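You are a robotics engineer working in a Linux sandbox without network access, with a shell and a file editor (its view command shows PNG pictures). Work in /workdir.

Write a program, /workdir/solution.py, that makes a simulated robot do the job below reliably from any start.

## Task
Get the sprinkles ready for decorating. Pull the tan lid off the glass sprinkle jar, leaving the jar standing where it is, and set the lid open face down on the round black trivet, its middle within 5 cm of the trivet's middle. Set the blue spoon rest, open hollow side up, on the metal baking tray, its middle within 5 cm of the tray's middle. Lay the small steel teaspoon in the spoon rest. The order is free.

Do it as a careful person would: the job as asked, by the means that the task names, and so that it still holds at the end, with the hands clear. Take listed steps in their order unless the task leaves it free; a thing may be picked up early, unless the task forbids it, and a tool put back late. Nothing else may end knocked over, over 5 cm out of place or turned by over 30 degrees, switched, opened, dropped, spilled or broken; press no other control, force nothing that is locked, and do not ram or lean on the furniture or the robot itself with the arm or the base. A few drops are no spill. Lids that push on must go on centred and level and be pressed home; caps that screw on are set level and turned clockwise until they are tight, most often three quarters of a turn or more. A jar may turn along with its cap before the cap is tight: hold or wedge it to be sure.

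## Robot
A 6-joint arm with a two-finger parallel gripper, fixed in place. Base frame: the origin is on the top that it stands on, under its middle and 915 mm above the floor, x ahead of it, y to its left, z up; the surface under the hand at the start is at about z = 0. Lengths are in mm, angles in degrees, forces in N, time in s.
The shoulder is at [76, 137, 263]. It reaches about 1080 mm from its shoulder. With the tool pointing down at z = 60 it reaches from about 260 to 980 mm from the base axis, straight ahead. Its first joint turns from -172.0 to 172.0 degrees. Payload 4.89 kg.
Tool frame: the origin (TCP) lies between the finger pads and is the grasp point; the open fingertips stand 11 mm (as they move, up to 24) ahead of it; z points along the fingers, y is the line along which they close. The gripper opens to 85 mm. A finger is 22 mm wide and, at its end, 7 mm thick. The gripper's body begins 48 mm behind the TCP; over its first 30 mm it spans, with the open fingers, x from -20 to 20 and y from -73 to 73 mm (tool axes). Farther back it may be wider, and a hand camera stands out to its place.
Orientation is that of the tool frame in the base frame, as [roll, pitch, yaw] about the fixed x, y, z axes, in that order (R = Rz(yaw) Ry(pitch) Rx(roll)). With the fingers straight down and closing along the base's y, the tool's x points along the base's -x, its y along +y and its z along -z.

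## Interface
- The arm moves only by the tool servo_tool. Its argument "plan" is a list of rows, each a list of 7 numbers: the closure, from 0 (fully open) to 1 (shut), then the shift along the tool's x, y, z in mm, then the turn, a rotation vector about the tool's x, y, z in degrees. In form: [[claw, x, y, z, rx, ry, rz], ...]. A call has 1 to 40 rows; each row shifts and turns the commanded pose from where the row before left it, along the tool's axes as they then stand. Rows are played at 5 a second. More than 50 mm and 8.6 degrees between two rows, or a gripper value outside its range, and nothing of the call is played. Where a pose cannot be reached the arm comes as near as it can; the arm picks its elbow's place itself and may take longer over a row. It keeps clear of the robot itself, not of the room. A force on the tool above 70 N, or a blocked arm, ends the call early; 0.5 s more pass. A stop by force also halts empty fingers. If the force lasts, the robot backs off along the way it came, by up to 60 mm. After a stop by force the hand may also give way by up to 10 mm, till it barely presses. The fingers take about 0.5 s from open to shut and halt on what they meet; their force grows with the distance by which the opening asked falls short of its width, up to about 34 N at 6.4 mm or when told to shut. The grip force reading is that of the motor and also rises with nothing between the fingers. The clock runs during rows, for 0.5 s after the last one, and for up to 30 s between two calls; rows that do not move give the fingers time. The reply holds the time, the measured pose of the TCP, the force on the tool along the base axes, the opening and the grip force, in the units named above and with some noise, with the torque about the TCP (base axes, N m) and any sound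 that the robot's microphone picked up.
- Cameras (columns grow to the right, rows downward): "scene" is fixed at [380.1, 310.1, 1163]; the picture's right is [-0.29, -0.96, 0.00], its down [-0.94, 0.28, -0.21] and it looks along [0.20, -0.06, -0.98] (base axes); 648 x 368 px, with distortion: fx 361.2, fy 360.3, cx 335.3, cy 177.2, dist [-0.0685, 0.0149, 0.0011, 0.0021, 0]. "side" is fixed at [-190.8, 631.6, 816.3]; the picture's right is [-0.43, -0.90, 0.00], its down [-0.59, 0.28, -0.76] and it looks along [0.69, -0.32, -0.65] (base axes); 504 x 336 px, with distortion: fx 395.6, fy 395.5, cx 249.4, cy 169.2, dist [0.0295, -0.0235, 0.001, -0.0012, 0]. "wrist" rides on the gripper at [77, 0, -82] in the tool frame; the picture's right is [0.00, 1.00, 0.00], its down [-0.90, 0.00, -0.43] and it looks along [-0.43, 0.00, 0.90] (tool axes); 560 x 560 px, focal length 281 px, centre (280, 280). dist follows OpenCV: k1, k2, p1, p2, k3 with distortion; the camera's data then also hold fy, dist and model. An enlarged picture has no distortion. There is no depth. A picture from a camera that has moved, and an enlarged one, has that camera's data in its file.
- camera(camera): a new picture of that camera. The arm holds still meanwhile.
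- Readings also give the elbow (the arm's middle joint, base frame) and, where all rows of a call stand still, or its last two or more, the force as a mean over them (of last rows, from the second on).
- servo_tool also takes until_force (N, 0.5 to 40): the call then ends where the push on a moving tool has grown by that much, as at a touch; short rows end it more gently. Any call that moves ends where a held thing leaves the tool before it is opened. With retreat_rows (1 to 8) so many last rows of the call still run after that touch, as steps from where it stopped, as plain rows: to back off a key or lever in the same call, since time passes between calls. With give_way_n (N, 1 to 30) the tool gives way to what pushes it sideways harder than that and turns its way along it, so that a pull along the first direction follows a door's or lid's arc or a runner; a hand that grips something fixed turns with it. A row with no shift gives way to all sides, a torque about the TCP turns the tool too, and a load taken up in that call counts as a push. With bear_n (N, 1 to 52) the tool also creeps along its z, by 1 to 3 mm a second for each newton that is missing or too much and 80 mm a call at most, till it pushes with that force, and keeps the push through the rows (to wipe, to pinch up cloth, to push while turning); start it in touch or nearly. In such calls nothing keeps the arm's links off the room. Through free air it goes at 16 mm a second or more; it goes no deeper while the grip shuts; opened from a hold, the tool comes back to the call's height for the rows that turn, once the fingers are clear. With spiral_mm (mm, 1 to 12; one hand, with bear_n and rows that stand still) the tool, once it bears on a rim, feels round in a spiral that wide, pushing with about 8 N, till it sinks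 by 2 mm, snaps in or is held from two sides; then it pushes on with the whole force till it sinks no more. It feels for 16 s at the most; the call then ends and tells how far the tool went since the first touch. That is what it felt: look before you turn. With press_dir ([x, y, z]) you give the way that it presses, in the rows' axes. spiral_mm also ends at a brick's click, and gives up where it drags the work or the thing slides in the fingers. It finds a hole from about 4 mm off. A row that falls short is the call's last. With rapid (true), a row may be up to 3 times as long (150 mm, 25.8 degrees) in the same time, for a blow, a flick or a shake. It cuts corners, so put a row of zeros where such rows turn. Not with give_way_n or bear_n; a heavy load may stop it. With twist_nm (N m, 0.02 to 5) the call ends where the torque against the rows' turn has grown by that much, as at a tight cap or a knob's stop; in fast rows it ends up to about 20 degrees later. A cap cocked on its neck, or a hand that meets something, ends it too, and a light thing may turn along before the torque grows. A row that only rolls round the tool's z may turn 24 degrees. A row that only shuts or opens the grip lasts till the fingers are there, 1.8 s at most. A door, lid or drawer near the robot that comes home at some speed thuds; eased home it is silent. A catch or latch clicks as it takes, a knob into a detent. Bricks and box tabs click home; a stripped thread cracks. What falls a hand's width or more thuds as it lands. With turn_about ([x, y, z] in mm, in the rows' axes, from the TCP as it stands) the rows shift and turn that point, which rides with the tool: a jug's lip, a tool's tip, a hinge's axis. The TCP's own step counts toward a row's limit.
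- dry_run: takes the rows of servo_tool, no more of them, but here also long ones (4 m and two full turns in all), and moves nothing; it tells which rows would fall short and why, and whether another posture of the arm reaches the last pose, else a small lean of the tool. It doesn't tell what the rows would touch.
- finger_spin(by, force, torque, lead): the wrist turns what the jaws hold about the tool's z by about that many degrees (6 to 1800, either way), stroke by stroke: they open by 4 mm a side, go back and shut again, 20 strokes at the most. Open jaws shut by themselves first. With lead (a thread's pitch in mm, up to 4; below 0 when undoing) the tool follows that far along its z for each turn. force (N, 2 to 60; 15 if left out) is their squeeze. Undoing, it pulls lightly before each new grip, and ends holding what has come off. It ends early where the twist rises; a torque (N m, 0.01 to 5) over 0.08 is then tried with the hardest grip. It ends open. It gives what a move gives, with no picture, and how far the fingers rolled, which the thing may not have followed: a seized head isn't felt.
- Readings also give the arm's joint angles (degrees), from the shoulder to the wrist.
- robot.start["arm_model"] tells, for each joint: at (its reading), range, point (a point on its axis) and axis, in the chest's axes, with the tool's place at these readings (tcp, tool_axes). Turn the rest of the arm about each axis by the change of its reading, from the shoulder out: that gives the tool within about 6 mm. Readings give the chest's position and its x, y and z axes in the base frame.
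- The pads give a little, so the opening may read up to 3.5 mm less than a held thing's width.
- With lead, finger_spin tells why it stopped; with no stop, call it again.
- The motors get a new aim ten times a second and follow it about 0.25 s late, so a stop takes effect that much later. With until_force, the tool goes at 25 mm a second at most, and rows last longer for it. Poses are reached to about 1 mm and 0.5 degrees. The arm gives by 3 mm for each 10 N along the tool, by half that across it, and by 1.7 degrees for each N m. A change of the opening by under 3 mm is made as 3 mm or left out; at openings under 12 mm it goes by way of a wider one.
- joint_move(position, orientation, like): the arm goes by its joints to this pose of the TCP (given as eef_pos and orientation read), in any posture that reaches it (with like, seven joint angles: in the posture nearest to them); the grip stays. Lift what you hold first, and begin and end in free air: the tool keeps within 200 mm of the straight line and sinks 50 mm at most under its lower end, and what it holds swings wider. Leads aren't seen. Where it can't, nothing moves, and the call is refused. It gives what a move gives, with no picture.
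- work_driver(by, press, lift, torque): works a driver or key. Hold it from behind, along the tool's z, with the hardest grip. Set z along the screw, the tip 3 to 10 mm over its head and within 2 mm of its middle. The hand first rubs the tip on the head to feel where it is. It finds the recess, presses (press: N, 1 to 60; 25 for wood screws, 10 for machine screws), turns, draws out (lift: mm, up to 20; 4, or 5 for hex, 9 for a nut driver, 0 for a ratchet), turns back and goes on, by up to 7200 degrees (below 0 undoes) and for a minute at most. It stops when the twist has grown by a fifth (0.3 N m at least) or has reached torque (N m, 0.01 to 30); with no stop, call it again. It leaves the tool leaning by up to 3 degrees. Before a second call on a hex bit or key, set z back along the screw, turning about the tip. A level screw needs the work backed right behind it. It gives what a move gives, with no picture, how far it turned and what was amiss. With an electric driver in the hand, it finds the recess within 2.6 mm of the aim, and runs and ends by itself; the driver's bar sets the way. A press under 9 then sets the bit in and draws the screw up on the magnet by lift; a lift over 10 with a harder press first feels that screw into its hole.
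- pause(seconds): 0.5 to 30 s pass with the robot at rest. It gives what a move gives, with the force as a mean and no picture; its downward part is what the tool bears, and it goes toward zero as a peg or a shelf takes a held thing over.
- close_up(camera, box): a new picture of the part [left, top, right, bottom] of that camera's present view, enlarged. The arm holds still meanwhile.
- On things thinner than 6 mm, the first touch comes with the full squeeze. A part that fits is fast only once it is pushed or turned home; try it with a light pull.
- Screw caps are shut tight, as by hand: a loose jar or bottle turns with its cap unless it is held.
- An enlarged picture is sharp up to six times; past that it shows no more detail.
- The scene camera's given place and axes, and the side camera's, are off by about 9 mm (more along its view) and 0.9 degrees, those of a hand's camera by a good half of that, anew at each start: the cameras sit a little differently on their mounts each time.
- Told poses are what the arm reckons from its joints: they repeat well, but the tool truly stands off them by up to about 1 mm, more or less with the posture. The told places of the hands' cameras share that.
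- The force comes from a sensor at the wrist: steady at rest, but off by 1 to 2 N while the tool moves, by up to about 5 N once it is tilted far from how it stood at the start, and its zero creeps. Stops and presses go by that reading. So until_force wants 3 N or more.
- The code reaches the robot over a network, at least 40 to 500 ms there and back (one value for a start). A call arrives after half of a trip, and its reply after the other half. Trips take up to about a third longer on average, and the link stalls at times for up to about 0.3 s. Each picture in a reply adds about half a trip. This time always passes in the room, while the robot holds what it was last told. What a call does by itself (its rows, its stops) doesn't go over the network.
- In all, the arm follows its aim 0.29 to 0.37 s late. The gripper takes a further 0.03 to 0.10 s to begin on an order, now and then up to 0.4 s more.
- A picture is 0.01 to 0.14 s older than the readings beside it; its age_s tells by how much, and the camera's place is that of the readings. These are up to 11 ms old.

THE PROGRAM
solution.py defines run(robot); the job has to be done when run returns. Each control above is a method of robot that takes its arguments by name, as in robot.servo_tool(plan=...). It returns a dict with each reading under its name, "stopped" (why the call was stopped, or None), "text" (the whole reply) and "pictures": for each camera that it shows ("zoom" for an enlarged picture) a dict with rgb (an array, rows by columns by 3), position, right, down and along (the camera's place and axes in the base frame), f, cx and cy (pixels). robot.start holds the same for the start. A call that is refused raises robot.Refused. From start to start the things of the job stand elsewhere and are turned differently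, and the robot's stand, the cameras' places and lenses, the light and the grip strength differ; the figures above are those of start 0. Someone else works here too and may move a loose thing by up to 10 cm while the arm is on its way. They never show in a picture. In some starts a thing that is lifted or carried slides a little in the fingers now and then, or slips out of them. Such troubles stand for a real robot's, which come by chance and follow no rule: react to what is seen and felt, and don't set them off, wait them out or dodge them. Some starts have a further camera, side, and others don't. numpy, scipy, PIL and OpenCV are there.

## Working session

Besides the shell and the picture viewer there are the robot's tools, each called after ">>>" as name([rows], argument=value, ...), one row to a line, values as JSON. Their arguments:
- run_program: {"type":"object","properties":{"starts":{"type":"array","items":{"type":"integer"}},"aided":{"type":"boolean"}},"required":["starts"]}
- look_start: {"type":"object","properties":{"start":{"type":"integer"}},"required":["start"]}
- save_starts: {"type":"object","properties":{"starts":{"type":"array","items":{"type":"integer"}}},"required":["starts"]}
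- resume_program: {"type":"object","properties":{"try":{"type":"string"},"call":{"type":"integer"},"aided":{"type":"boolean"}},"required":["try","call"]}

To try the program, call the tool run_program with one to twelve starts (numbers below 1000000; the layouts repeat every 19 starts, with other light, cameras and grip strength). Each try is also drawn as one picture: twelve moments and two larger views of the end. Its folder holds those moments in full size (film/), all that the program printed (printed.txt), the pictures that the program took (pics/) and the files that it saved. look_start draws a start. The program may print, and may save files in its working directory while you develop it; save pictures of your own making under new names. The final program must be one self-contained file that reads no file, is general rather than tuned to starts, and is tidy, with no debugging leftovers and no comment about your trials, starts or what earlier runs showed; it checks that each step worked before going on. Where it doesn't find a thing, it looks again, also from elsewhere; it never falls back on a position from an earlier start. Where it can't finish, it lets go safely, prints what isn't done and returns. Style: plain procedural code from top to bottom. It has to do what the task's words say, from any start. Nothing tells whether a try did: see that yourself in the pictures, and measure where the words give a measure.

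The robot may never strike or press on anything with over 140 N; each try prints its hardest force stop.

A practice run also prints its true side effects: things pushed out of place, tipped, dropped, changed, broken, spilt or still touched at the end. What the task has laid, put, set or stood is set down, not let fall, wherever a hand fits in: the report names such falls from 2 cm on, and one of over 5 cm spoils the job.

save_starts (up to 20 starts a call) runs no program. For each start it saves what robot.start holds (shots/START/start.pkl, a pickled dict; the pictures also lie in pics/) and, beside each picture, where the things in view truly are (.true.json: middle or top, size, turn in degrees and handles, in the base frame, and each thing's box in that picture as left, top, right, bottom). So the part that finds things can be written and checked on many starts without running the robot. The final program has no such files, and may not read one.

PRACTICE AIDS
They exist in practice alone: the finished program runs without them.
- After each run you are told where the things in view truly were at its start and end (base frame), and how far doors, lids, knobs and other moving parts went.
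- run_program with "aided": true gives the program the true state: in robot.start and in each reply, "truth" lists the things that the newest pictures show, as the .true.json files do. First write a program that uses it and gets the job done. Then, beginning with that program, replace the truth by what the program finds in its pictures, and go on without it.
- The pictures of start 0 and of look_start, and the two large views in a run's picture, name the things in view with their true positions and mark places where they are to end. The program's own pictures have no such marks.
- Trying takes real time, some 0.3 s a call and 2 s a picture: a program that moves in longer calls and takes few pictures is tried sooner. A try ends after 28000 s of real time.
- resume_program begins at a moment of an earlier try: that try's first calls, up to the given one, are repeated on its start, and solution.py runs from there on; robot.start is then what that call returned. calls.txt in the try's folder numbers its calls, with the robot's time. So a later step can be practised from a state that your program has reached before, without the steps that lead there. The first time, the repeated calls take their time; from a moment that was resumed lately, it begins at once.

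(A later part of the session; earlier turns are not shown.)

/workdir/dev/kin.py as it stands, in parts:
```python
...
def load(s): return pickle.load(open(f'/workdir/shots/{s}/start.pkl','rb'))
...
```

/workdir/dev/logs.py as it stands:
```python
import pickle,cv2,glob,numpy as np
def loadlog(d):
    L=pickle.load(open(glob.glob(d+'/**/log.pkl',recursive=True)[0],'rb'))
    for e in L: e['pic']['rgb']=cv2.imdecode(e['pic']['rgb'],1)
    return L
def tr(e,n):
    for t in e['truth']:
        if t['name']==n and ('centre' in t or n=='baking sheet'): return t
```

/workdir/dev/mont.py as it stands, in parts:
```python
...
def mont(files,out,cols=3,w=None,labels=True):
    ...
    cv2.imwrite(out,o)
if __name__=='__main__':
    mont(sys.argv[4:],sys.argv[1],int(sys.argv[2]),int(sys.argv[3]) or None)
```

View /workdir/pics/a.png

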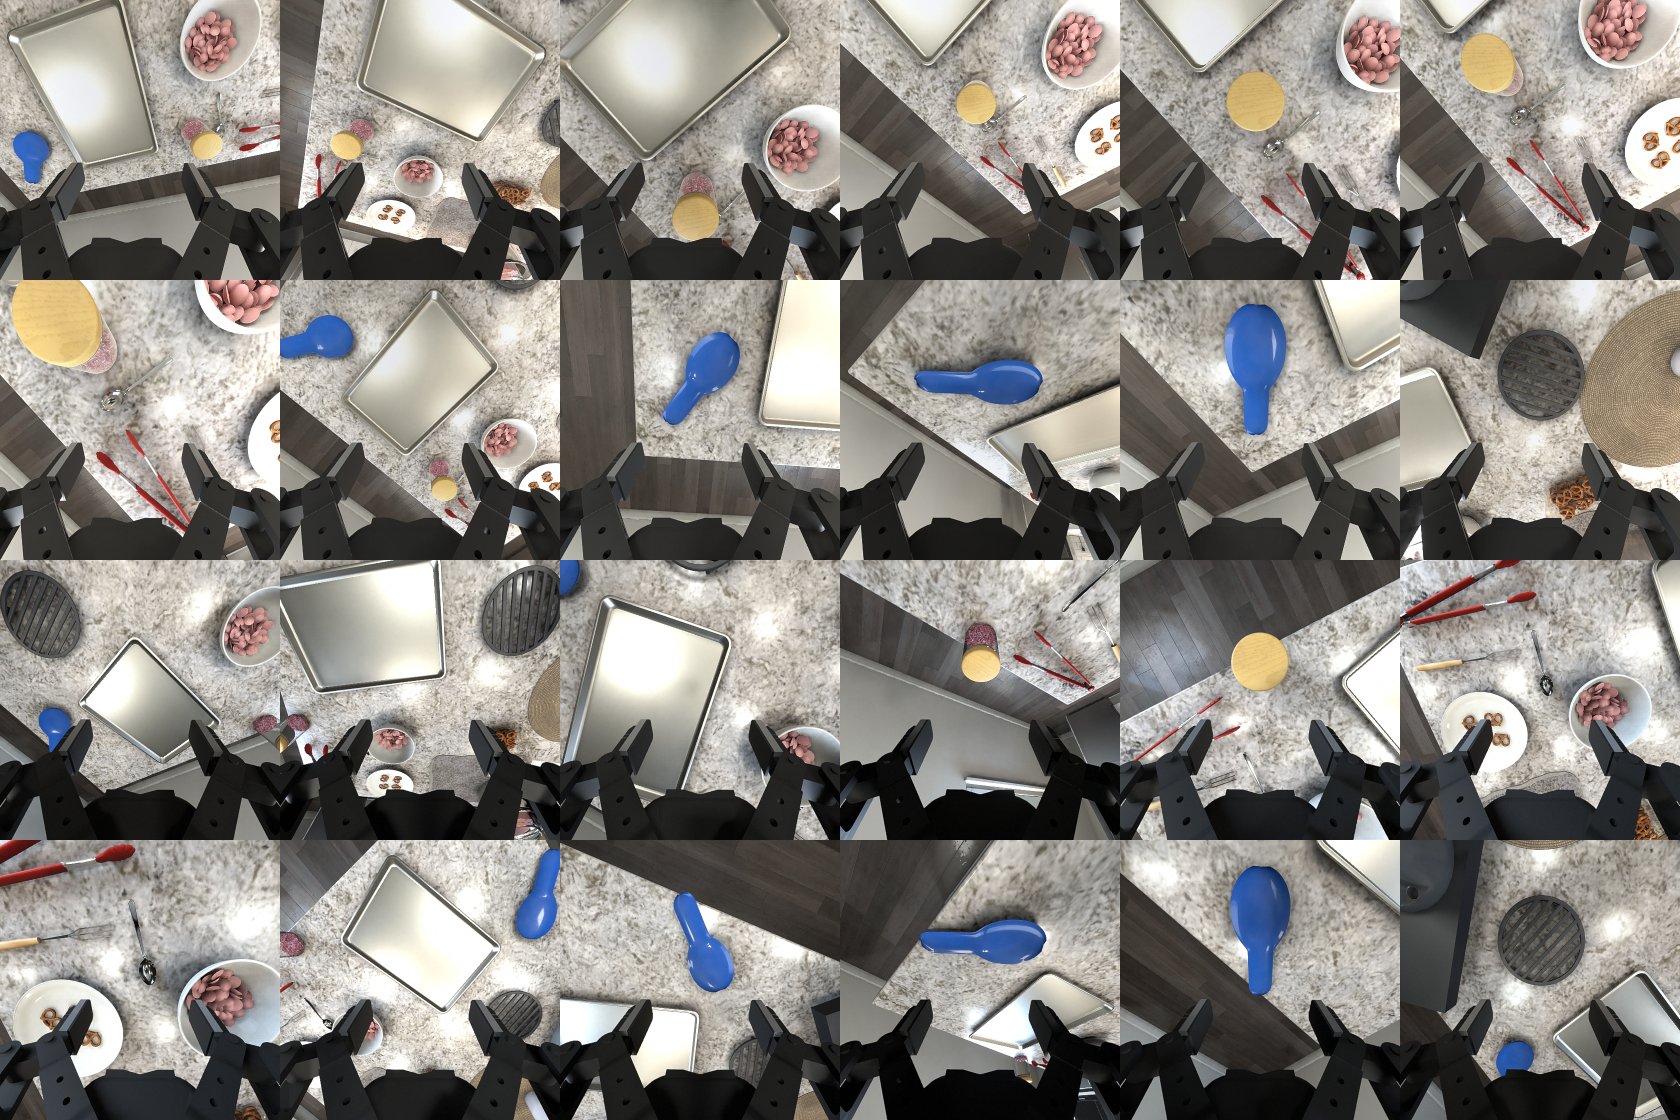

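>>> run_program(starts=[19,21,23,25,26,28,32,33,37], aided=true)

```text
start 19: the program ran to its end; ended at 43 s after 34 calls; force stops 0; side effects: none; picture: runs/011_start19/film.png
truly, at the start (base frame, mm): sprinkle jar middle [739.0, 558.0, 47.0], turned 115.0 degrees; lid middle [739.0, 558.0, 97.0], turned 115.0 degrees; trivet top [216.0, 250.0, 18.0], turned -88.0 degrees; spoon rest middle [797.0, -76.0, 14.0], turned -63.0 degrees; baking sheet top [653.0, 315.0, 4.0], turned -176.0 degrees; teaspoon middle [630.0, 650.0, 7.0], turned 180.0 degrees; plain pretzel middle [204.0, 548.0, 40.0], turned -66.0 degrees; plain pretzel middle [199.0, 547.0, 34.0], turned -115.0 degrees; plain pretzel middle [204.0, 501.0, 35.0], turned 68.0 degrees; plain pretzel middle [213.0, 501.0, 31.0], turned -178.0 degrees; plain pretzel middle [206.0, 539.0, 28.0], turned 110.0 degrees; plain pretzel middle [197.0, 494.0, 39.0], turned -165.0 degrees; pretzel bag middle [164.0, 508.0, 49.0]; plain pretzel middle [213.0, 513.0, 23.0], turned -62.0 degrees; plain pretzel middle [197.0, 549.0, 23.0], turned -147.0 degrees; plain pretzel middle [214.0, 502.0, 18.0], turned 37.0 degrees
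truly, at the end (base frame, mm): sprinkle jar middle [739.0, 558.0, 47.0], turned 115.0 degrees; lid middle [739.0, 558.0, 97.0], turned 115.0 degrees; trivet top [216.0, 250.0, 18.0], turned -88.0 degrees; spoon rest middle [797.0, -76.0, 14.0], turned -63.0 degrees; baking sheet top [653.0, 315.0, 4.0], turned -176.0 degrees; teaspoon middle [630.0, 650.0, 7.0], turned 180.0 degrees; trivet middle [216.0, 250.0, 9.0], turned -88.0 degrees; plain pretzel middle [197.0, 494.0, 39.0], turned -165.0 degrees; plain pretzel middle [204.0, 501.0, 35.0], turned 68.0 degrees; plain pretzel middle [213.0, 501.0, 31.0], turned -178.0 degrees; plain pretzel middle [128.0, 480.0, 37.0], turned -67.0 degrees; plain pretzel middle [165.0, 495.0, 32.0], turned -102.0 degrees; pretzel bag middle [164.0, 508.0, 49.0]; plain pretzel middle [214.0, 502.0, 18.0], turned 37.0 degrees; plain pretzel middle [170.0, 493.0, 20.0], turned 113.0 degrees; plain pretzel middle [186.0, 494.0, 12.0], turned -47.0 degrees

start 21: the program ran to its end; ended at 40 s after 34 calls; force stops 0; side effects: none; picture: runs/011_start21/film.png
truly, at the start (base frame, mm): sprinkle jar middle [827.0, -89.0, 47.0], turned -167.0 degrees; lid middle [827.0, -89.0, 97.0], turned -167.0 degrees; trivet top [260.0, -86.0, 18.0], turned 128.0 degrees; spoon rest middle [507.0, -555.0, 14.0], turned -72.0 degrees; baking sheet top [640.0, -251.0, 4.0], turned 137.0 degrees; teaspoon middle [905.0, 14.0, 7.0], turned 135.0 degrees; baking tray middle [640.0, -251.0, 9.0], turned 137.0 degrees
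truly, at the end (base frame, mm): sprinkle jar middle [827.0, -89.0, 47.0], turned -167.0 degrees; lid middle [827.0, -89.0, 97.0], turned -167.0 degrees; trivet top [260.0, -86.0, 18.0], turned 128.0 degrees; spoon rest middle [507.0, -555.0, 14.0], turned -72.0 degrees; baking sheet top [640.0, -251.0, 4.0], turned 137.0 degrees; teaspoon middle [905.0, 14.0, 7.0], turned 135.0 degrees; trivet middle [260.0, -86.0, 9.0], turned 128.0 degrees; baking tray middle [640.0, -251.0, 9.0], turned 137.0 degrees; plain pretzel middle [489.0, 210.0, 39.0], turned 150.0 degrees
truly, parts that move: first island drawer slides from 0 (shut) to 420 (open) mm: 0 at the start, 0 to 0 on the way, 0 at the end

start 23: the program ran to its end; ended at 37 s after 34 calls; force stops 0; side effects: none; picture: runs/011_start23/film.png
truly, at the start (base frame, mm): sprinkle jar middle [766.0, 105.0, 47.0], turned -123.0 degrees; lid middle [766.0, 105.0, 97.0], turned -123.0 degrees; trivet top [12.0, 316.0, 19.0], turned -13.0 degrees; spoon rest middle [324.0, -322.0, 14.0], turned -118.0 degrees; baking sheet top [365.0, 66.0, 4.0], turned 123.0 degrees; teaspoon middle [588.0, 427.0, 7.0], turned -39.0 degrees; baking tray middle [365.0, 66.0, 9.0], turned 123.0 degrees
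truly, at the end (base frame, mm): sprinkle jar middle [766.0, 105.0, 47.0], turned -123.0 degrees; lid middle [766.0, 105.0, 97.0], turned -123.0 degrees; trivet top [12.0, 316.0, 19.0], turned -13.0 degrees; spoon rest middle [324.0, -322.0, 14.0], turned -118.0 degrees; baking sheet top [365.0, 66.0, 4.0], turned 123.0 degrees; teaspoon middle [588.0, 427.0, 7.0], turned -39.0 degrees; trivet middle [12.0, 316.0, 10.0], turned -13.0 degrees; plain pretzel middle [277.0, 493.0, 39.0], turned 150.0 degrees; plain pretzel middle [286.0, 493.0, 35.0], turned 23.0 degrees; plain pretzel middle [293.0, 487.0, 31.0], turned 137.0 degrees; pretzel bag middle [263.0, 527.0, 49.0]; plain pretzel middle [294.0, 486.0, 18.0], turned -8.0 degrees; plain pretzel middle [255.0, 516.0, 32.0], turned -147.0 degrees; plain pretzel middle [217.0, 532.0, 37.0], turned -112.0 degrees; plain pretzel middle [292.0, 484.0, 9.0], turned 155.0 degrees; plain pretzel middle [301.0, 495.0, 23.0], turned -107.0 degrees
miss 228.45382681524956 [-33.21032464 292.13782554 224.69210268] [47.3, -17.1, 0.0, 141.1, 127.5, 96.5, -121.8] [  89.18445013  -23.03659218    0.          143.65000718  125.43646351
   98.76656855 -119.00936056]

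start 25: the program ran to its end; ended at 38 s after 34 calls; force stops 0; side effects: none; picture: runs/011_start25/film.png
truly, at the start (base frame, mm): sprinkle jar middle [744.0, 547.0, 47.0], turned 21.0 degrees; lid middle [744.0, 547.0, 97.0], turned 21.0 degrees; trivet top [285.0, 168.0, 18.0], turned -155.0 degrees; spoon rest middle [639.0, -78.0, 14.0], turned 137.0 degrees; baking sheet top [630.0, 275.0, 4.0], turned -178.0 degrees; teaspoon middle [630.0, 650.0, 7.0], turned -180.0 degrees; baking tray middle [630.0, 275.0, 9.0], turned -178.0 degrees
truly, at the end (base frame, mm): sprinkle jar middle [744.0, 547.0, 47.0], turned 21.0 degrees; lid middle [744.0, 547.0, 97.0], turned 21.0 degrees; trivet top [285.0, 168.0, 18.0], turned -155.0 degrees; spoon rest middle [639.0, -78.0, 14.0], turned 137.0 degrees; baking sheet top [630.0, 275.0, 4.0], turned -178.0 degrees; teaspoon middle [630.0, 650.0, 7.0], turned -180.0 degrees; trivet middle [285.0, 168.0, 9.0], turned -155.0 degrees; baking tray middle [630.0, 275.0, 9.0], turned -178.0 degrees; plain pretzel middle [197.0, 494.0, 39.0], turned -165.0 degrees; plain pretzel middle [213.0, 501.0, 31.0], turned -178.0 degrees; plain pretzel middle [204.0, 501.0, 35.0], turned 68.0 degrees; plain pretzel middle [186.0, 494.0, 12.0], turned -47.0 degrees; pretzel bag middle [164.0, 508.0, 49.0]; plain pretzel middle [213.0, 513.0, 23.0], turned -62.0 degrees

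start 26: the program ran to its end; ended at 42 s after 34 calls; force stops 0; side effects: none; picture: runs/011_start26/film.png
truly, at the start (base frame, mm): sprinkle jar middle [491.0, -379.0, 47.0], turned -66.0 degrees; lid middle [491.0, -379.0, 97.0], turned -66.0 degrees; trivet top [537.0, 271.0, 18.0], turned -50.0 degrees; spoon rest middle [231.0, 214.0, 14.0], turned -51.0 degrees; baking sheet top [315.0, -145.0, 4.0], turned 47.0 degrees; teaspoon middle [580.0, -410.0, 7.0], turned 45.0 degrees; trivet middle [537.0, 271.0, 9.0], turned -50.0 degrees; plain pretzel middle [776.0, 6.0, 39.0], turned 60.0 degrees; pretzel bag middle [810.0, 20.0, 49.0]; plain pretzel middle [776.0, -3.0, 35.0], turned -67.0 degrees; plain pretzel middle [769.0, -10.0, 31.0], turned 47.0 degrees; plain pretzel middle [815.0, 65.0, 37.0], turned 158.0 degrees; plain pretzel middle [799.0, 28.0, 32.0], turned 123.0 degrees; plain pretzel middle [769.0, -11.0, 18.0], turned -98.0 degrees; plain pretzel middle [795.0, 26.0, 20.0], turned -22.0 degrees; plain pretzel middle [816.0, 64.0, 25.0], turned -35.0 degrees
truly, at the end (base frame, mm): sprinkle jar middle [491.0, -379.0, 47.0], turned -66.0 degrees; lid middle [491.0, -379.0, 97.0], turned -66.0 degrees; trivet top [537.0, 271.0, 18.0], turned -50.0 degrees; spoon rest middle [231.0, 214.0, 14.0], turned -51.0 degrees; baking sheet top [315.0, -145.0, 4.0], turned 47.0 degrees; teaspoon middle [580.0, -410.0, 7.0], turned 45.0 degrees; trivet middle [537.0, 271.0, 9.0], turned -50.0 degrees; plain pretzel middle [815.0, 65.0, 37.0], turned 158.0 degrees; plain pretzel middle [776.0, 6.0, 39.0], turned 60.0 degrees; plain pretzel middle [816.0, 64.0, 25.0], turned -35.0 degrees; plain pretzel middle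 [799.0, 28.0, 32.0], turned 123.0 degrees; pretzel bag middle [810.0, 20.0, 49.0]; plain pretzel middle [776.0, -3.0, 35.0], turned -67.0 degrees; plain pretzel middle [795.0, 26.0, 20.0], turned -22.0 degrees; plain pretzel middle [814.0, 51.0, 20.0], turned -31.0 degrees; plain pretzel middle [769.0, -10.0, 31.0], turned 47.0 degrees

start 28: the program ran to its end; ended at 37 s after 34 calls; force stops 0; side effects: none; picture: runs/011_start28/film.png
truly, at the start (base frame, mm): sprinkle jar middle [931.0, -94.0, 47.0], turned 103.0 degrees; lid middle [931.0, -94.0, 97.0], turned 103.0 degrees; trivet top [335.0, 139.0, 19.0], turned -52.0 degrees; spoon rest middle [293.0, -262.0, 14.0], turned -128.0 degrees; baking sheet top [742.0, -309.0, 4.0], turned -129.0 degrees; teaspoon middle [940.0, 49.0, 7.0], turned 135.0 degrees; wafer bowl middle [785.0, 64.0, 34.0], turned 135.0 degrees; plain pretzel middle [540.0, 239.0, 31.0], turned 137.0 degrees; plain pretzel middle [524.0, 246.0, 39.0], turned 150.0 degrees; plain pretzel middle [534.0, 245.0, 35.0], turned 23.0 degrees; plain pretzel middle [541.0, 239.0, 18.0], turned -8.0 degrees; plain pretzel middle [549.0, 248.0, 23.0], turned -107.0 degrees; plain pretzel middle [539.0, 236.0, 9.0], turned 155.0 degrees; pretzel bag middle [510.0, 279.0, 49.0]; trivet middle [335.0, 139.0, 10.0], turned -52.0 degrees; plain pretzel middle [567.0, 279.0, 40.0], turned -111.0 degrees
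truly, at the end (base frame, mm): sprinkle jar middle [931.0, -94.0, 47.0], turned 103.0 degrees; lid middle [931.0, -94.0, 97.0], turned 103.0 degrees; trivet top [335.0, 139.0, 19.0], turned -52.0 degrees; spoon rest middle [293.0, -262.0, 14.0], turned -128.0 degrees; baking sheet top [742.0, -309.0, 4.0], turned -129.0 degrees; teaspoon middle [940.0, 49.0, 7.0], turned 135.0 degrees; trivet middle [335.0, 139.0, 10.0], turned -52.0 degrees; plain pretzel middle [465.0, 284.0, 37.0], turned -112.0 degrees; plain pretzel middle [524.0, 246.0, 39.0], turned 150.0 degrees; pretzel bag middle [510.0, 279.0, 49.0]; plain pretzel middle [467.0, 286.0, 25.0], turned 55.0 degrees; plain pretzel middle [503.0, 269.0, 32.0], turned -147.0 degrees; plain pretzel middle [534.0, 245.0, 35.0], turned 23.0 degrees; plain pretzel middle [475.0, 297.0, 32.0], turned 88.0 degrees; plain pretzel middle [540.0, 239.0, 31.0], turned 137.0 degrees; plain pretzel middle [504.0, 264.0, 20.0], turned 68.0 degrees

start 32: the program ran to its end; ended at 36 s after 34 calls; force stops 0; side effects: none; picture: runs/011_start32/film.png
truly, at the start (base frame, mm): sprinkle jar middle [706.0, 544.0, 47.0], turned -112.0 degrees; lid middle [706.0, 544.0, 97.0], turned -112.0 degrees; trivet top [194.0, 241.0, 18.0], turned -130.0 degrees; spoon rest middle [452.0, 29.0, 14.0], turned -59.0 degrees; baking sheet top [580.0, 325.0, 4.0], turned -178.0 degrees; teaspoon middle [580.0, 700.0, 7.0], turned 180.0 degrees; wafer bowl middle [460.0, 600.0, 34.0], turned 180.0 degrees; plain pretzel middle [163.0, 551.0, 31.0], turned -178.0 degrees; plain pretzel middle [154.0, 551.0, 35.0], turned 68.0 degrees; plain pretzel middle [147.0, 544.0, 39.0], turned -165.0 degrees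; plain pretzel middle [154.0, 598.0, 40.0], turned -66.0 degrees; plain pretzel middle [163.0, 563.0, 23.0], turned -62.0 degrees; plain pretzel middle [164.0, 552.0, 18.0], turned 37.0 degrees; plain pretzel middle [156.0, 589.0, 28.0], turned 110.0 degrees; plain pretzel middle [149.0, 597.0, 34.0], turned -115.0 degrees; pretzel bag middle [114.0, 558.0, 49.0]
truly, at the end (base frame, mm): sprinkle jar middle [706.0, 544.0, 47.0], turned -112.0 degrees; lid middle [706.0, 544.0, 97.0], turned -112.0 degrees; trivet top [194.0, 241.0, 18.0], turned -130.0 degrees; spoon rest middle [452.0, 29.0, 14.0], turned -59.0 degrees; baking sheet top [580.0, 325.0, 4.0], turned -178.0 degrees; teaspoon middle [580.0, 700.0, 7.0], turned 180.0 degrees; trivet middle [194.0, 241.0, 9.0], turned -130.0 degrees; plain pretzel middle [147.0, 544.0, 39.0], turned -165.0 degrees; plain pretzel middle [154.0, 551.0, 35.0], turned 68.0 degrees; plain pretzel middle [163.0, 551.0, 31.0], turned -178.0 degrees; plain pretzel middle [78.0, 530.0, 37.0], turned -67.0 degrees; plain pretzel middle [116.0, 545.0, 32.0], turned -102.0 degrees; pretzel bag middle [114.0, 558.0, 49.0]; plain pretzel middle [120.0, 543.0, 20.0], turned 113.0 degrees; plain pretzel middle [89.0, 539.0, 20.0], turned 104.0 degrees; plain pretzel middle [120.0, 555.0, 26.0], turned -68.0 degrees

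start 33: the program ran to its end; ended at 37 s after 34 calls; force stops 0; side effects: none; picture: runs/011_start33/film.png
truly, at the start (base frame, mm): sprinkle jar middle [887.0, -196.0, 47.0], turned -15.0 degrees; lid middle [887.0, -196.0, 97.0], turned -15.0 degrees; trivet top [347.0, -78.0, 18.0], turned 140.0 degrees; spoon rest middle [459.0, -528.0, 14.0], turned -114.0 degrees; baking sheet top [640.0, -251.0, 4.0], turned 137.0 degrees; teaspoon middle [829.0, -86.0, 7.0], turned 26.0 degrees; wafer bowl middle [750.0, 28.0, 34.0], turned 135.0 degrees; plain pretzel middle [531.0, 244.0, 40.0], turned -111.0 degrees; plain pretzel middle [498.0, 210.0, 35.0], turned 23.0 degrees; plain pretzel middle [505.0, 204.0, 31.0], turned 137.0 degrees; plain pretzel middle [489.0, 210.0, 39.0], turned 150.0 degrees; plain pretzel middle [528.0, 246.0, 34.0], turned -160.0 degrees; pretzel bag middle [475.0, 244.0, 49.0]; plain pretzel middle [527.0, 235.0, 28.0], turned 65.0 degrees; plain pretzel middle [513.0, 213.0, 23.0], turned -107.0 degrees; plain pretzel middle [506.0, 204.0, 18.0], turned -8.0 degrees
truly, at the end (base frame, mm): sprinkle jar middle [887.0, -196.0, 47.0], turned -15.0 degrees; lid middle [887.0, -196.0, 97.0], turned -15.0 degrees; trivet top [347.0, -78.0, 18.0], turned 140.0 degrees; spoon rest middle [459.0, -528.0, 14.0], turned -114.0 degrees; baking sheet top [640.0, -251.0, 4.0], turned 137.0 degrees; teaspoon middle [829.0, -86.0, 7.0], turned 26.0 degrees; trivet middle [347.0, -78.0, 9.0], turned 140.0 degrees; plain pretzel middle [489.0, 210.0, 39.0], turned 150.0 degrees; plain pretzel middle [498.0, 210.0, 35.0], turned 23.0 degrees; plain pretzel middle [505.0, 204.0, 31.0], turned 137.0 degrees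; plain pretzel middle [430.0, 249.0, 37.0], turned -112.0 degrees; plain pretzel middle [467.0, 233.0, 32.0], turned -147.0 degrees; pretzel bag middle [475.0, 244.0, 49.0]; plain pretzel middle [506.0, 204.0, 18.0], turned -8.0 degrees; plain pretzel middle [469.0, 229.0, 20.0], turned 68.0 degrees; plain pretzel middle [481.0, 218.0, 12.0], turned -92.0 degrees

start 37: the program ran to its end; ended at 35 s after 34 calls; force stops 0; side effects: none; picture: runs/011_start37/film.png
truly, at the start (base frame, mm): sprinkle jar middle [954.0, -190.0, 47.0], turned 57.0 degrees; lid middle [954.0, -190.0, 97.0], turned 57.0 degrees; trivet top [279.0, -91.0, 18.0], turned -74.0 degrees; spoon rest middle [521.0, -432.0, 14.0], turned 138.0 degrees; baking sheet top [640.0, -251.0, 4.0], turned 137.0 degrees; teaspoon middle [830.0, -126.0, 7.0], turned 78.0 degrees; trivet middle [279.0, -91.0, 9.0], turned -74.0 degrees
truly, at the end (base frame, mm): sprinkle jar middle [954.0, -190.0, 47.0], turned 57.0 degrees; lid middle [954.0, -190.0, 97.0], turned 57.0 degrees; trivet top [279.0, -91.0, 18.0], turned -74.0 degrees; spoon rest middle [521.0, -432.0, 14.0], turned 138.0 degrees; baking sheet top [640.0, -251.0, 4.0], turned 137.0 degrees; teaspoon middle [830.0, -126.0, 7.0], turned 78.0 degrees; trivet middle [279.0, -91.0, 9.0], turned -74.0 degrees; baking tray middle [640.0, -251.0, 9.0], turned 137.0 degrees; pretzel bag middle [475.0, 244.0, 49.0]
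```

>>> save_starts(starts=[100,101,102,103,104,105,106,107,108,109,110,111,112,113,114,115,116,117,118,119])

```text
shots/100: start.pkl, pics/000_scene.true.json, pics/000_wrist.true.json, pics/000_side.true.json
shots/101: start.pkl, pics/000_scene.true.json, pics/000_wrist.true.json, pics/000_side.true.json
shots/102: start.pkl, pics/000_scene.true.json, pics/000_wrist.true.json, pics/000_side.true.json
shots/103: start.pkl, pics/000_scene.true.json, pics/000_wrist.true.json, pics/000_side.true.json
shots/104: start.pkl, pics/000_scene.true.json, pics/000_wrist.true.json, pics/000_side.true.json
shots/105: start.pkl, pics/000_scene.true.json, pics/000_wrist.true.json, pics/000_side.true.json
shots/106: start.pkl, pics/000_scene.true.json, pics/000_wrist.true.json, pics/000_side.true.json
shots/107: start.pkl, pics/000_scene.true.json, pics/000_wrist.true.json, pics/000_side.true.json
shots/108: start.pkl, pics/000_scene.true.json, pics/000_wrist.true.json, pics/000_side.true.json
shots/109: start.pkl, pics/000_scene.true.json, pics/000_wrist.true.json, pics/000_side.true.json
shots/110: start.pkl, pics/000_scene.true.json, pics/000_wrist.true.json, pics/000_side.true.json
shots/111: start.pkl, pics/000_scene.true.json, pics/000_wrist.true.json, pics/000_side.true.json
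shots/112: start.pkl, pics/000_scene.true.json, pics/000_wrist.true.json, pics/000_side.true.json
shots/113: start.pkl, pics/000_scene.true.json, pics/000_wrist.true.json, pics/000_side.true.json
shots/114: start.pkl, pics/000_scene.true.json, pics/000_wrist.true.json, pics/000_side.true.json
shots/115: start.pkl, pics/000_scene.true.json, pics/000_wrist.true.json, pics/000_side.true.json
shots/116: start.pkl, pics/000_scene.true.json, pics/000_wrist.true.json, pics/000_side.true.json
shots/117: start.pkl, pics/000_scene.true.json, pics/000_wrist.true.json, pics/000_side.true.json
shots/118: start.pkl, pics/000_scene.true.json, pics/000_wrist.true.json, pics/000_side.true.json
shots/119: start.pkl, pics/000_scene.true.json, pics/000_wrist.true.json, pics/000_side.true.json
```

```bash
cd /workdir; cat > dev/vis.py <<'EOF'
import numpy as np, cv2
from types import SimpleNamespace
from scipy.optimize import least_squares, minimize
UP = np.array([0.0, 0.0, 1.0])
def heading(deg): return np.array([np.cos(np.radians(deg)), np.sin(np.radians(deg)), 0.0])
def turn(axis, deg): return cv2.Rodrigues(np.asarray(axis, float) * np.radians(deg))[0]

def as_view(pic, on_hand, fix=np.zeros(6)):
    axes = np.array([pic["right"], pic["down"], pic["along"]], float).T
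    v = SimpleNamespace(rgb=pic["rgb"], told=(np.array(pic["position"], float), axes), on_hand=on_hand,
        focal=np.array([pic["f"], pic.get("fy", pic["f"])]), centre=np.array([pic["cx"], pic["cy"]]) - 0.5,
        dist=np.array(pic.get("dist", np.zeros(5)), float))
    v.position, v.axes = mounted(v, fix)
    return v

def mounted(view, fix):
    position, axes = view.told
    return position + axes @ fix[:3], axes @ turn(fix[3:], 1)

def project(view, points):
    cam = (points - view.position) @ view.axes
    depth = np.maximum(cam[..., 2], 1e-3)
    x, y = cam[..., 0] / depth, cam[..., 1] / depth
    seen = (np.abs(x) < 1.6) & (np.abs(y) < 1.6)
    if view.on_hand: seen &= y < 0.19
    k1, k2, p1, p2, k3 = view.dist
    if view.dist.any():
        r2 = np.minimum(x * x + y * y, 6)
        gain = 1 + r2 * (k1 + r2 * (k2 + r2 * k3))
        x, y = x * gain + 2 * p1 * x * y + p2 * (r2 + 2 * x * x), y * gain + p1 * (r2 + 2 * y * y) + 2 * p2 * x * y
    pixels = np.stack([x, y], -1) * view.focal + view.centre
    seen &= ((pixels > 2) & (pixels < np.array(view.rgb.shape[1::-1]) - 3)).all(-1)
    return pixels, seen

def plan_view(view, image, middle, half, cell):
    ticks = np.arange(-half, half + cell / 2, cell)
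    grid = np.stack([*np.meshgrid(ticks, ticks), np.zeros((len(ticks),) * 2)], -1) + middle
    pixels, seen = project(view, grid)
    return cv2.remap(image, pixels.astype(np.float32), None, cv2.INTER_LINEAR, borderMode=cv2.BORDER_REPLICATE), seen, grid

def grey(rgb): return cv2.cvtColor(rgb, cv2.COLOR_RGB2GRAY)

def calibrate(views, middle):
    marks = []
    for view in views:
        flat, seen, grid = plan_view(view, grey(view.rgb), middle, 420, 1.2)
        keys, codes = cv2.SIFT_create(2500, contrastThreshold=0.02).detectAndCompute(flat, cv2.erode(seen.astype(np.uint8), np.ones((13, 13))))
        marks.append((np.array([[*k.pt, 0] for k in keys]) * 1.2 + grid[0, 0], codes))
    pairs = []
    for i in range(len(views)):
        for j in range(i):
            near = np.linalg.norm(marks[i][0][:, None] - marks[j][0], axis=2) < 45
            found = cv2.BFMatcher().knnMatch(marks[i][1], marks[j][1], 2, mask=near.astype(np.uint8))
            good = np.array([(m[0].queryIdx, m[0].trainIdx) for m in found if len(m) == 2 and m[0].distance < 0.65 * m[1].distance], int).reshape(-1, 2)
            pairs.append([(views[k], (marks[k][0][index] - views[k].position) @ views[k].axes) for k, index in zip((i, j), good.T)])

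    def on_counter(view, rays, fix):
        position, axes = mounted(view, fix)
        rays = rays @ axes.T
        return position[:2] - rays[:, :2] * position[2] / rays[:, 2:]

    def gaps(fix):
        return np.concatenate([(on_counter(*a, fix) - on_counter(*b, fix)).ravel() for a, b in pairs] + [fix * [.2, .2, .2, 2, 2, 2]])

    fix = np.zeros(6)
    for scale in (6, 2, 0.7):
        fix = least_squares(gaps, fix, loss="cauchy", f_scale=scale, x_scale=[5, 5, 5, .5, .5, .5]).x
    e = np.abs(gaps(fix))[:-6].reshape(-1, 2).max(1)
    return fix, [len(a[1]) for a, b in pairs], int((e < 1.5).sum()), np.median(e)
EOF
cat > dev/t_cal.py <<'EOF'
import sys,time; sys.path.insert(0,'/workdir/dev')
from vis import *; from logs import *
np.set_printoptions(precision=2,suppress=True,linewidth=200)
F={}
for d in sorted(glob.glob('/workdir/runs/01[01]_*')):
    L=loadlog(d); c=np.array(tr(L[3],'lid')['centre']); P=540*heading(np.degrees(np.arctan2(c[1],c[0])))
    V=[as_view(e['pic'],True) for e in L[:12]]
    t=time.time();a=calibrate(V[:3],P);t=time.time()-t
    b=calibrate([V[i] for i in (0,1,2,3,5,7,8,11)],P+[100,0,0])
    print(d[-7:],*a,round(t,1));print('       ',b[0],b[2:])
    F[d]=(a[0],b[0])
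pickle.dump(F,open('/workdir/dev/fix.pkl','wb'))
EOF
python3 dev/t_cal.py
```

```text
start20 [ 5.4   1.25 -3.11 -0.68  0.16 -0.26] [310, 182, 176] 618 0.1578209962313366 0.9
        [ 5.23  0.87 -4.13 -0.77  0.17 -0.26] (4115, np.float64(0.38132236007936626))
start24 [ 2.92  0.81 -2.3  -0.53 -0.48  0.06] [660, 487, 531] 1654 0.25992726752240003 1.1
        [ 3.17  0.37 -0.16 -0.51 -0.51  0.  ] (6493, np.float64(0.35318088257865554))
start36 [ 0.36  4.94 -6.91 -0.21 -0.47 -0.16] [413, 278, 293] 950 0.1688976413637917 0.9
        [ 0.43  5.28 -5.98 -0.13 -0.49 -0.18] (3774, np.float64(0.24903388024848994))
start19 [  3.4   -3.74 -11.48  -0.4    0.72   0.29] [430, 346, 429] 1162 0.3432058956696835 1.0
        [  3.48  -3.96 -10.82  -0.42   0.8   -0.12] (3850, np.float64(0.4116925199180912))
start21 [ 2.69  7.91 -0.7   0.48  0.09 -0.37] [433, 408, 403] 1216 0.24700127674939054 1.0
        [ 2.87  7.66 -0.57  0.46  0.11 -0.55] (3760, np.float64(0.4249845965613872))
start23 [ 2.31  1.23 10.94 -0.12 -0.63  0.54] [516, 415, 367] 1252 0.2577580078807209 0.9
        [ 1.73  1.76 10.89 -0.06 -0.5   0.4 ] (4394, np.float64(0.4621528476294259))
start25 [-2.07 -1.03  3.3  -0.59 -0.54  0.12] [422, 303, 389] 1079 0.2574652705600684 1.0
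        [-2.4  -0.92  6.38 -0.44 -0.55  0.24] (4147, np.float64(0.49937081801968475))
start26 [ 4.61 -0.79 -5.61 -0.27 -0.51  0.54] [485, 452, 338] 1191 0.26777902814637855 0.9
        [ 4.18 -0.   -7.55 -0.22 -0.32  0.1 ] (4072, np.float64(0.32809846811016996))
start28 [-0.38 -1.24 -1.62  0.01  0.12  0.11] [781, 503, 563] 1824 0.2573910123136045 0.9
        [-1.21 -0.45 -0.89  0.15  0.22  0.08] (5069, np.float64(0.4747405396293516))
start32 [-1.41 -2.37 -2.21  0.29 -0.42  0.49] [376, 307, 293] 924 0.3518075107280083 1.0
        [-1.73 -1.77 -4.65  0.26 -0.32  0.31] (4436, np.float64(0.48163208796120216))
start33 [ -2.1   -2.18 -10.63   0.22  -0.18   0.08] [399, 335, 364] 1031 0.33746895815804123 1.0
        [ -1.89  -2.59 -10.06   0.17  -0.21   0.04] (3685, np.float64(0.47781129149785073))
start37 [ 2.02  0.54 11.81  0.36  0.33 -0.53] [461, 345, 376] 1144 0.31937311256843515 0.9
        [ 2.44  0.44 11.96  0.37  0.15 -0.04] (4725, np.float64(0.38403432690010675))
```

```bash
cd /workdir; cat > dev/data.py <<'EOF'
import sys,time; sys.path.insert(0,'/workdir/dev')
from logs import *
np.set_printoptions(precision=1,suppress=True,linewidth=200)
F=pickle.load(open('/workdir/dev/fix.pkl','rb'))
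def entries(tags,which=0):
    for d in sorted(F):
        L=loadlog(d); T={}
        for e in L:
            for t in e['truth']:
                if 'centre' in t or t['name']=='baking sheet': T[t['name']]=t
        for e in L:
            if any(e['tag'].startswith(t) for t in tags):
                yield d[-2:],e,(F[d][which] if e['cam']=='wrist' else np.zeros(6)),T
EOF
cat > dev/t_shape.py <<'EOF'
from data import *; from vis import *; from mont import mont
def obj_ortho(v,c,yaw,z,hx,hy,cell):
    X,Y=np.meshgrid(np.arange(-hx,hx,cell),np.arange(-hy,hy,cell))
    P=np.array([c[0],c[1],z])+X[...,None]*heading(yaw)+Y[...,None]*heading(yaw+90)
    px,seen=project(v,P)
    return cv2.remap(v.rgb,px.astype(np.float32),None,cv2.INTER_CUBIC)[...,::-1].copy()
ims=[]
for s,e,fix,T in entries(['spoon1'],1):
    v=as_view(e['pic'],True,fix);t=T['teaspoon']
    im=obj_ortho(v,t['centre'],t['yaw'],9,85,25,0.33)
    for x in range(-70,71,10): cv2.line(im,(int((x+85)/.33),0),(int((x+85)/.33),8 if x%50 else 16),(0,255,0),1)
    for y in range(-20,21,5): cv2.line(im,(0,int((y+25)/.33)),(8 if y else 16,int((y+25)/.33)),(0,255,0),1)
    ims.append(im)
mont(ims,'/workdir/pics/a.png',3)
# rest rim
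D=[]
for s,e,fix,T in entries(['rest'],1):
    v=as_view(e['pic'],True,fix);t=T['spoon rest'];f=v.rgb.astype(np.float32)
    m=((f[...,2]-f[...,0])/(f[...,2]+20)>0.28).astype(np.uint8)
    cs,_=cv2.findContours(m,cv2.RETR_EXTERNAL,cv2.CHAIN_APPROX_NONE);m[:]=0;cv2.drawContours(m,[max(cs,key=cv2.contourArea)],0,1,-1)
    sd=cv2.distanceTransform(1-m,cv2.DIST_L2,5)-cv2.distanceTransform(m,cv2.DIST_L2,5);sd-=0.5*np.sign(sd)
    D.append((v,t,sd))
from scipy.ndimage import map_coordinates
def res(p):
    r=[]
    for v,t,sd in D:
        for sg in (1,-1):
            P=np.array([*t['centre'][:2],p[2]])+p[0]*heading(t['yaw'])+sg*p[1]*heading(t['yaw']+90)
            px,seen=project(v,P[None]); r.append(map_coordinates(sd,px[:,::-1].T,order=1,mode='nearest')[0]*seen[0])
    return r
for x,w in [(-105,10),(-100,16),(-90,22),(-75,24),(-50,24),(-25,24),(-15,24),(-10,25),(-5,28),(5,36),(20,44),(35,47),(50,47),(65,45),(80,39),(95,27),(103,18)]:
    o=least_squares(lambda p:res([x,*p]),[w,22],loss='cauchy',diff_step=0.02);print(x,o.x,round(np.median(np.abs(o.fun)),2))
for x in(-109,109):
    o=least_squares(lambda p:res([p[0],0,p[1]]),[x,24],loss='cauchy',diff_step=0.005);print(o.x,round(np.median(np.abs(o.fun)),2))
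EOF
cd dev; python3 t_shape.py
```

```text
-105 [ 8.9 13.8] 1.11
-100 [18.2  8.9] 0.96
-90 [22.7  8.7] 1.27
-75 [23.4  9.8] 1.09
-50 [23.6 10.3] 1.03
-25 [23.6 14.9] 0.94
-15 [23.7 14.9] 0.94
-10 [24.7 15.5] 0.86
-5 [27.7 15.3] 0.92
5 [34.7 17.3] 0.98
20 [42.1 12.8] 1.22
35 [45.8 20.9] 1.2
50 [46.9 21.3] 1.35
65 [45.9 22.7] 1.46
80 [42.  15.6] 1.44
95 [32.  20.7] 1.41
103 [22.5 21.4] 1.14
[-108.5    4.6] 0.57
[108.7  18.1] 1.04
```

View /workdir/pics/a.png

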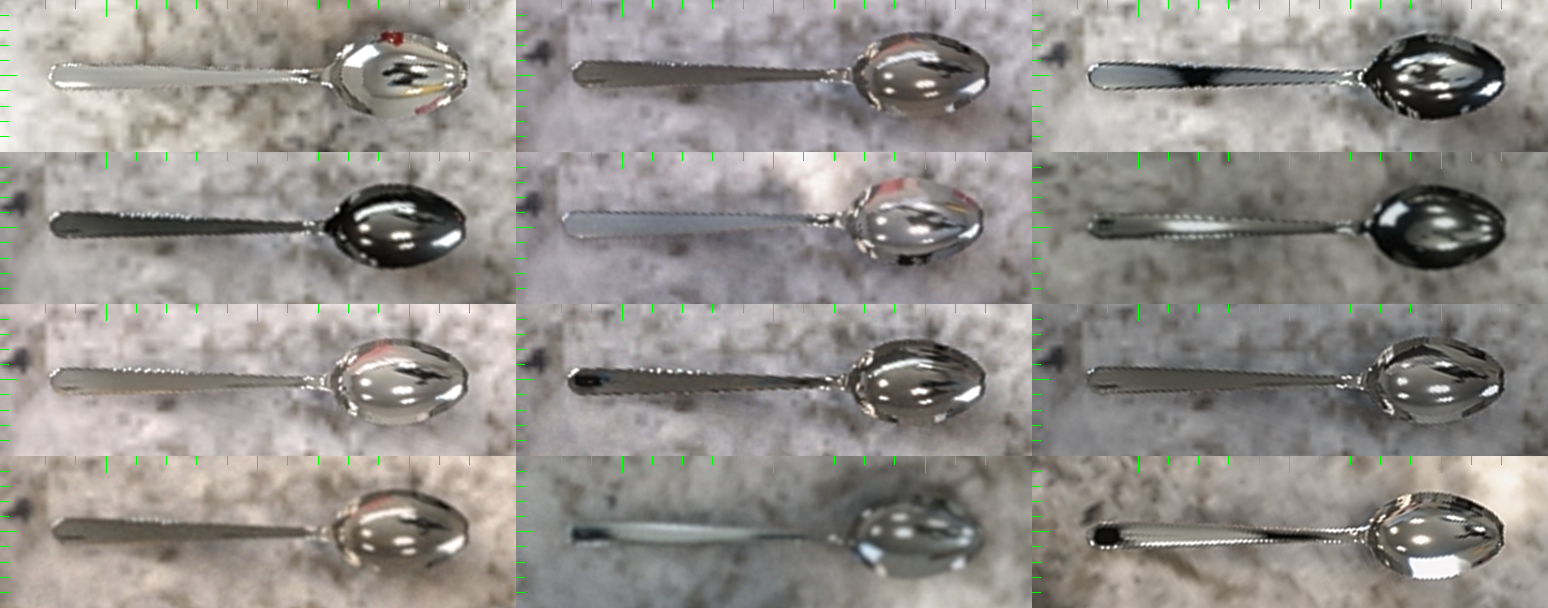

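```bash
cd /workdir/dev; cat > find.py <<'EOF'
from vis import *
from scipy.ndimage import map_coordinates

def lightness(rgb):
    return np.log(rgb.astype(np.float32).mean(2) + 25)

def darkness(rgb):
    return -np.minimum(lightness(rgb), np.log(np.percentile(rgb, 75) + 25, dtype=np.float32))

def blueness(rgb):
    r, g, b = cv2.split(rgb.astype(np.float32))
    return np.clip((b - np.maximum(r, 0.85 * g)) / (b + 25), 0.08, 0.45)

def tanness(rgb):
    r, g, b = cv2.split(rgb.astype(np.float32))
    return np.clip((np.minimum(r, g) - b) / (r + 25), 0.04, 0.3)

def pinkness(rgb):
    r, g, b = cv2.split(rgb.astype(np.float32))
    return (r - g - np.abs(g - b)) / (r + 25)

def mirrored(profile):
    side = np.array(profile, float)
    return np.vstack([side * [1, -1, 1], side[::-1]])

def circle(radius, z):
    return np.array([radius * heading(a) + z * UP for a in range(0, 360, 5)])

def outline(name, corners, channel, order, edge, cell, turns, wall=0.0, enough=0.5):
    loop = np.vstack([corners, corners[:1]])
    way = np.r_[0, np.cumsum(np.linalg.norm(np.diff(loop, axis=0), axis=1))]
    points = np.stack([np.interp(np.linspace(0, way[-1], 240, endpoint=False), way, c) for c in loop.T], 1)
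    along = np.roll(points, -1, 0) - np.roll(points, 1, 0)
    along /= np.linalg.norm(along, axis=1, keepdims=True)
    return SimpleNamespace(name=name, points=points, along=along, inward=np.cross(UP, along), channel=channel, order=order,
                           edge=edge, cell=cell, turns=turns, wall=wall, enough=enough, reach=np.linalg.norm(points[:, :2], axis=1).max())

LID = outline("lid", circle(35, 25), tanness, 1, 0.02, 2.5, [0], wall=14)
TRIVET = outline("trivet", circle(90, 18), darkness, 1, 0.06, 4, [0], wall=6)
BOWL = outline("wafer bowl", circle(74, 67), lightness, 2, 0.03, 3, [0])
TRAY = outline("baking sheet", mirrored([(-194, 0, 18), (-194, 116, 18), (-189, 129, 18), (-176, 134, 18), (176, 134, 18), (189, 129, 18), (194, 116, 18), (194, 0, 18)]), lightness, 2, 0.04, 4, range(0, 180, 3))
REST = outline("spoon rest", mirrored([(-109, 3, 11), (-105, 11, 11), (-100, 18, 11), (-90, 22.7, 11), (-75, 23.5, 11), (-15, 23.6, 15), (-8, 26, 15), (0, 31, 16), (10, 37.5, 17), (20, 42, 18), (35, 45.8, 20), (50, 47, 21), (65, 46, 22), (80, 42, 22), (95, 32, 22), (104, 21, 22), (109, 8, 22)]), blueness, 1, 0.025, 4, range(0, 360, 6))
SPOON = outline("teaspoon", mirrored([(-69.5, 1, 7), (-67, 3.7, 7), (-62, 4.3, 7), (18, 1.8, 9), (23, 3, 9), (27, 8, 9), (34, 12.3, 9), (42, 14.2, 9), (50, 14, 9), (58, 12, 9), (65, 8.3, 9), (69.5, 3, 9)]), lightness, 2, 0.025, 1.3, range(0, 360, 3))

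def edge_field(image, shape, blur):
    smooth = cv2.GaussianBlur(image, (0, 0), blur)
    slope = (cv2.Scharr(smooth, -1, 1, 0) + 1j * cv2.Scharr(smooth, -1, 0, 1)) / 32
    size = np.abs(slope) + 1e-6
    field = (slope / size) ** shape.order * size ** 2 / (size ** 2 + shape.edge ** 2)
    return np.dstack([field.real, field.imag]).astype(np.float32)

def agreement(view, field, shape, pos, yaw, roll=0.0):
    rot = turn(UP, yaw) @ turn([1, 0, 0], roll)
    points = shape.points @ rot.T + pos
    points[:, 2] -= shape.wall * (np.sum((shape.inward @ rot.T) * (points - view.position), 1) > 0)
    (pixels, ahead), (seen, _) = project(view, np.array([points, points + shape.along @ rot.T]))
    way = (ahead - pixels) @ [1, 1j]
    normal = (-1j * way / (np.abs(way) + 1e-9)) ** shape.order
    found = cv2.remap(field, pixels[None].astype(np.float32), None, cv2.INTER_LINEAR)[0]
    return (found[:, 0] * normal.real + found[:, 1] * normal.imag) * seen, seen

def quality(marks, seen):
    parts = np.sort([m[s].mean() for m, s in zip(np.split(marks, 12), np.split(seen, 12)) if s.sum() > 9] or [0])
    return float(parts[:(len(parts) + 1) // 2].mean() + parts.mean()) / 2 * min(1, seen.mean() / 0.7)

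def refine(view, field, shape, pos, yaw):
    spin = 50 / shape.reach * (len(shape.turns) > 1)
    def cost(d):
        return -agreement(view, field, shape, pos + [d[0], d[1], 0], yaw + spin * d[2])[0].mean()
    d = minimize(cost, np.zeros(3), method="Nelder-Mead", options=dict(initial_simplex=np.vstack([np.zeros(3), np.eye(3) * shape.cell]), xatol=0.1, fatol=1e-3, maxfev=120)).x
    pos, yaw = pos + [d[0], d[1], 0], yaw + spin * d[2]
    return SimpleNamespace(pos=pos, yaw=yaw, score=quality(*agreement(view, field, shape, pos, yaw)))

def search(view, shape, middle, half, count=6):
    image = shape.channel(view.rgb)
    top = shape.points[:, 2].mean() * UP
    scale = shape.cell * view.focal[0] / np.linalg.norm(middle - view.position)
    flat, seen, grid = plan_view(view, cv2.GaussianBlur(image, (0, 0), max(0.3, 0.4 * scale)), middle + top, half + shape.reach, shape.cell)
    rows, cols = np.nonzero(seen)
    if not len(rows): return []
    crop = np.s_[rows.min():rows.max() + 1, cols.min():cols.max() + 1]
    field, grid = (edge_field(flat, shape, 0.8) * seen[..., None])[crop], grid[crop]
    size = int(shape.reach / shape.cell) + 2
    field = cv2.copyMakeBorder(field, size, size, size, size, cv2.BORDER_CONSTANT)
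    best, best_yaw = np.full(grid.shape[:2], -np.inf, np.float32), np.zeros(grid.shape[:2])
    for yaw in shape.turns:
        rot = turn(UP, yaw)
        x, y = np.rint((shape.points @ rot.T)[:, :2] / shape.cell).astype(int).T + size
        normal = (shape.inward @ rot.T @ [1, 1j, 0]) ** shape.order
        stencil = np.zeros((2 * size + 1, 2 * size + 1, 2), np.float32)
        np.add.at(stencil, (y, x), np.stack([normal.real, normal.imag], 1))
        match = cv2.matchTemplate(field, stencil, cv2.TM_CCORR)
        best_yaw[match > best] = yaw
        best = np.maximum(best, match)
    best[np.linalg.norm(grid - top - middle, axis=2) > half] = -np.inf
    fine = edge_field(image, shape, 0.8)
    finds = []
    for _ in range(count):
        at = np.unravel_index(np.argmax(best), best.shape)
        if not best[at] > 30: break
        finds.append(refine(view, fine, shape, grid[at] - top, best_yaw[at]))
        best[np.linalg.norm(grid - grid[at], axis=2) < 0.3 * shape.reach] = -np.inf
    return sorted(finds, key=lambda f: -f.score)
EOF
cat > t_find.py <<'EOF'
from data import *; from find import *
cv2.setNumThreads(1)
def truthpos(T,sh):
    t=T[sh.name]; c=np.array(t.get('centre',t.get('top'))); c[2]=85 if sh is LID else 0
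    return c,t['yaw']
def rep(s,tag,fs,c,yaw,sh,tol):
    ok=[f for f in fs if np.linalg.norm(f.pos-c)<tol]; bad=[f for f in fs if np.linalg.norm(f.pos-c)>=max(tol,40)]
    per=180 if sh is TRAY else 360
    return (ok[0].score if ok else 0, bad[0].score if bad else 0, np.linalg.norm(ok[0].pos-c) if ok else 99, abs((ok[0].yaw-yaw+per/2)%per-per/2) if ok and len(sh.turns)>1 else 0)
if __name__=='__main__':
  for sh,tags in [(LID,['lid0']),(LID,['lid1']),(SPOON,['spoon0']),(SPOON,['spoon1']),(TRAY,['tray']),(REST,['rest0']),(REST,['rest1']),(TRIVET,['trivet'])]:
    R=[];t0=time.time()
    for s,e,fix,T in entries(tags):
        v=as_view(e['pic'],True,fix);c,yaw=truthpos(T,sh)
        R.append(rep(s,e['tag'],search(v,sh,c+[20,10,0],150),c,yaw,sh,15))
    R=np.array(R);print(sh.name,tags,round(time.time()-t0,1))
    print('  ok ',(R[:,0]*100).astype(int),'bad',(R[:,1]*100).astype(int));print('  err',R[:,2],'yaw',R[:,3].max().round(1))
EOF
python3 t_find.py
```

```text
lid ['lid0'] 2.4
  ok  [85 68 82 68 84 85 84 80 87 69 84 85] bad [0 0 0 0 0 0 0 0 0 0 0 0]
  err [1.  2.5 2.  0.2 2.2 1.3 1.  0.9 1.2 0.6 2.  1.8] yaw 0.0
lid ['lid1'] 2.3
  ok  [77 75 87 78 77 76 87 53 83 51 83 75] bad [0 0 0 0 0 0 0 0 0 0 0 0]
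  err [0.7 1.5 0.5 1.7 2.7 0.5 1.1 0.4 0.5 0.7 1.7 1.6] yaw 0.0
teaspoon ['spoon0'] 15.0
  ok  [38 68 65 85 46 53 62 69 63 64 52 61] bad [53 44 38 44 40 38 42 37 45 44 58 61]
  err [0.9 2.2 1.7 0.8 2.8 2.5 0.6 1.1 1.  0.4 1.3 2.1] yaw 1.1
teaspoon ['spoon1'] 14.1
  ok  [45 64 72 84 44 63 64 66 62 63 44 56] bad [27 48 40 51 39 33 46 34 42 50 59 59]
  err [0.4 2.1 1.6 0.6 2.5 1.9 0.1 1.2 1.5 0.8 7.7 2.1] yaw 1.9
baking sheet ['tray'] 5.7
  ok  [27 82 64  0 63 48 26  0 72  0 38  0] bad [22 27 23 38 28 28 39 28 44 32 37 34]
  err [ 7.1  1.   1.3 99.   3.8  6.8 14.4 99.   6.7 99.   5.7 99. ] yaw 1.2
spoon rest ['rest0'] 4.2
  ok  [90 90 89 91 92 92 69 88 92 82 91 88] bad [25 39 42 24 24 25 15 22 25 25 26 22]
  err [1.3 0.4 2.1 1.7 3.1 2.4 1.4 2.3 0.3 1.4 1.5 0.6] yaw 1.1
spoon rest ['rest1'] 4.1
  ok  [39 29 44 57 33 33 28 36 48 38 40 31] bad [14 12 15 12 13 11 11 15 14 14 15 14]
  err [2.4 1.9 1.2 1.9 6.5 1.2 2.  0.2 0.5 0.1 2.4 1.4] yaw 3.5
trivet ['trivet'] 2.3
  ok  [68 81 88 81 83  0 82 56 77 35 74 83] bad [6 3 4 7 6 0 7 3 6 4 5 7]
  err [ 0.9  1.4  0.7  1.2  1.2 99.   0.3  0.5  1.1  1.4  1.1  0.7] yaw 0.0
```

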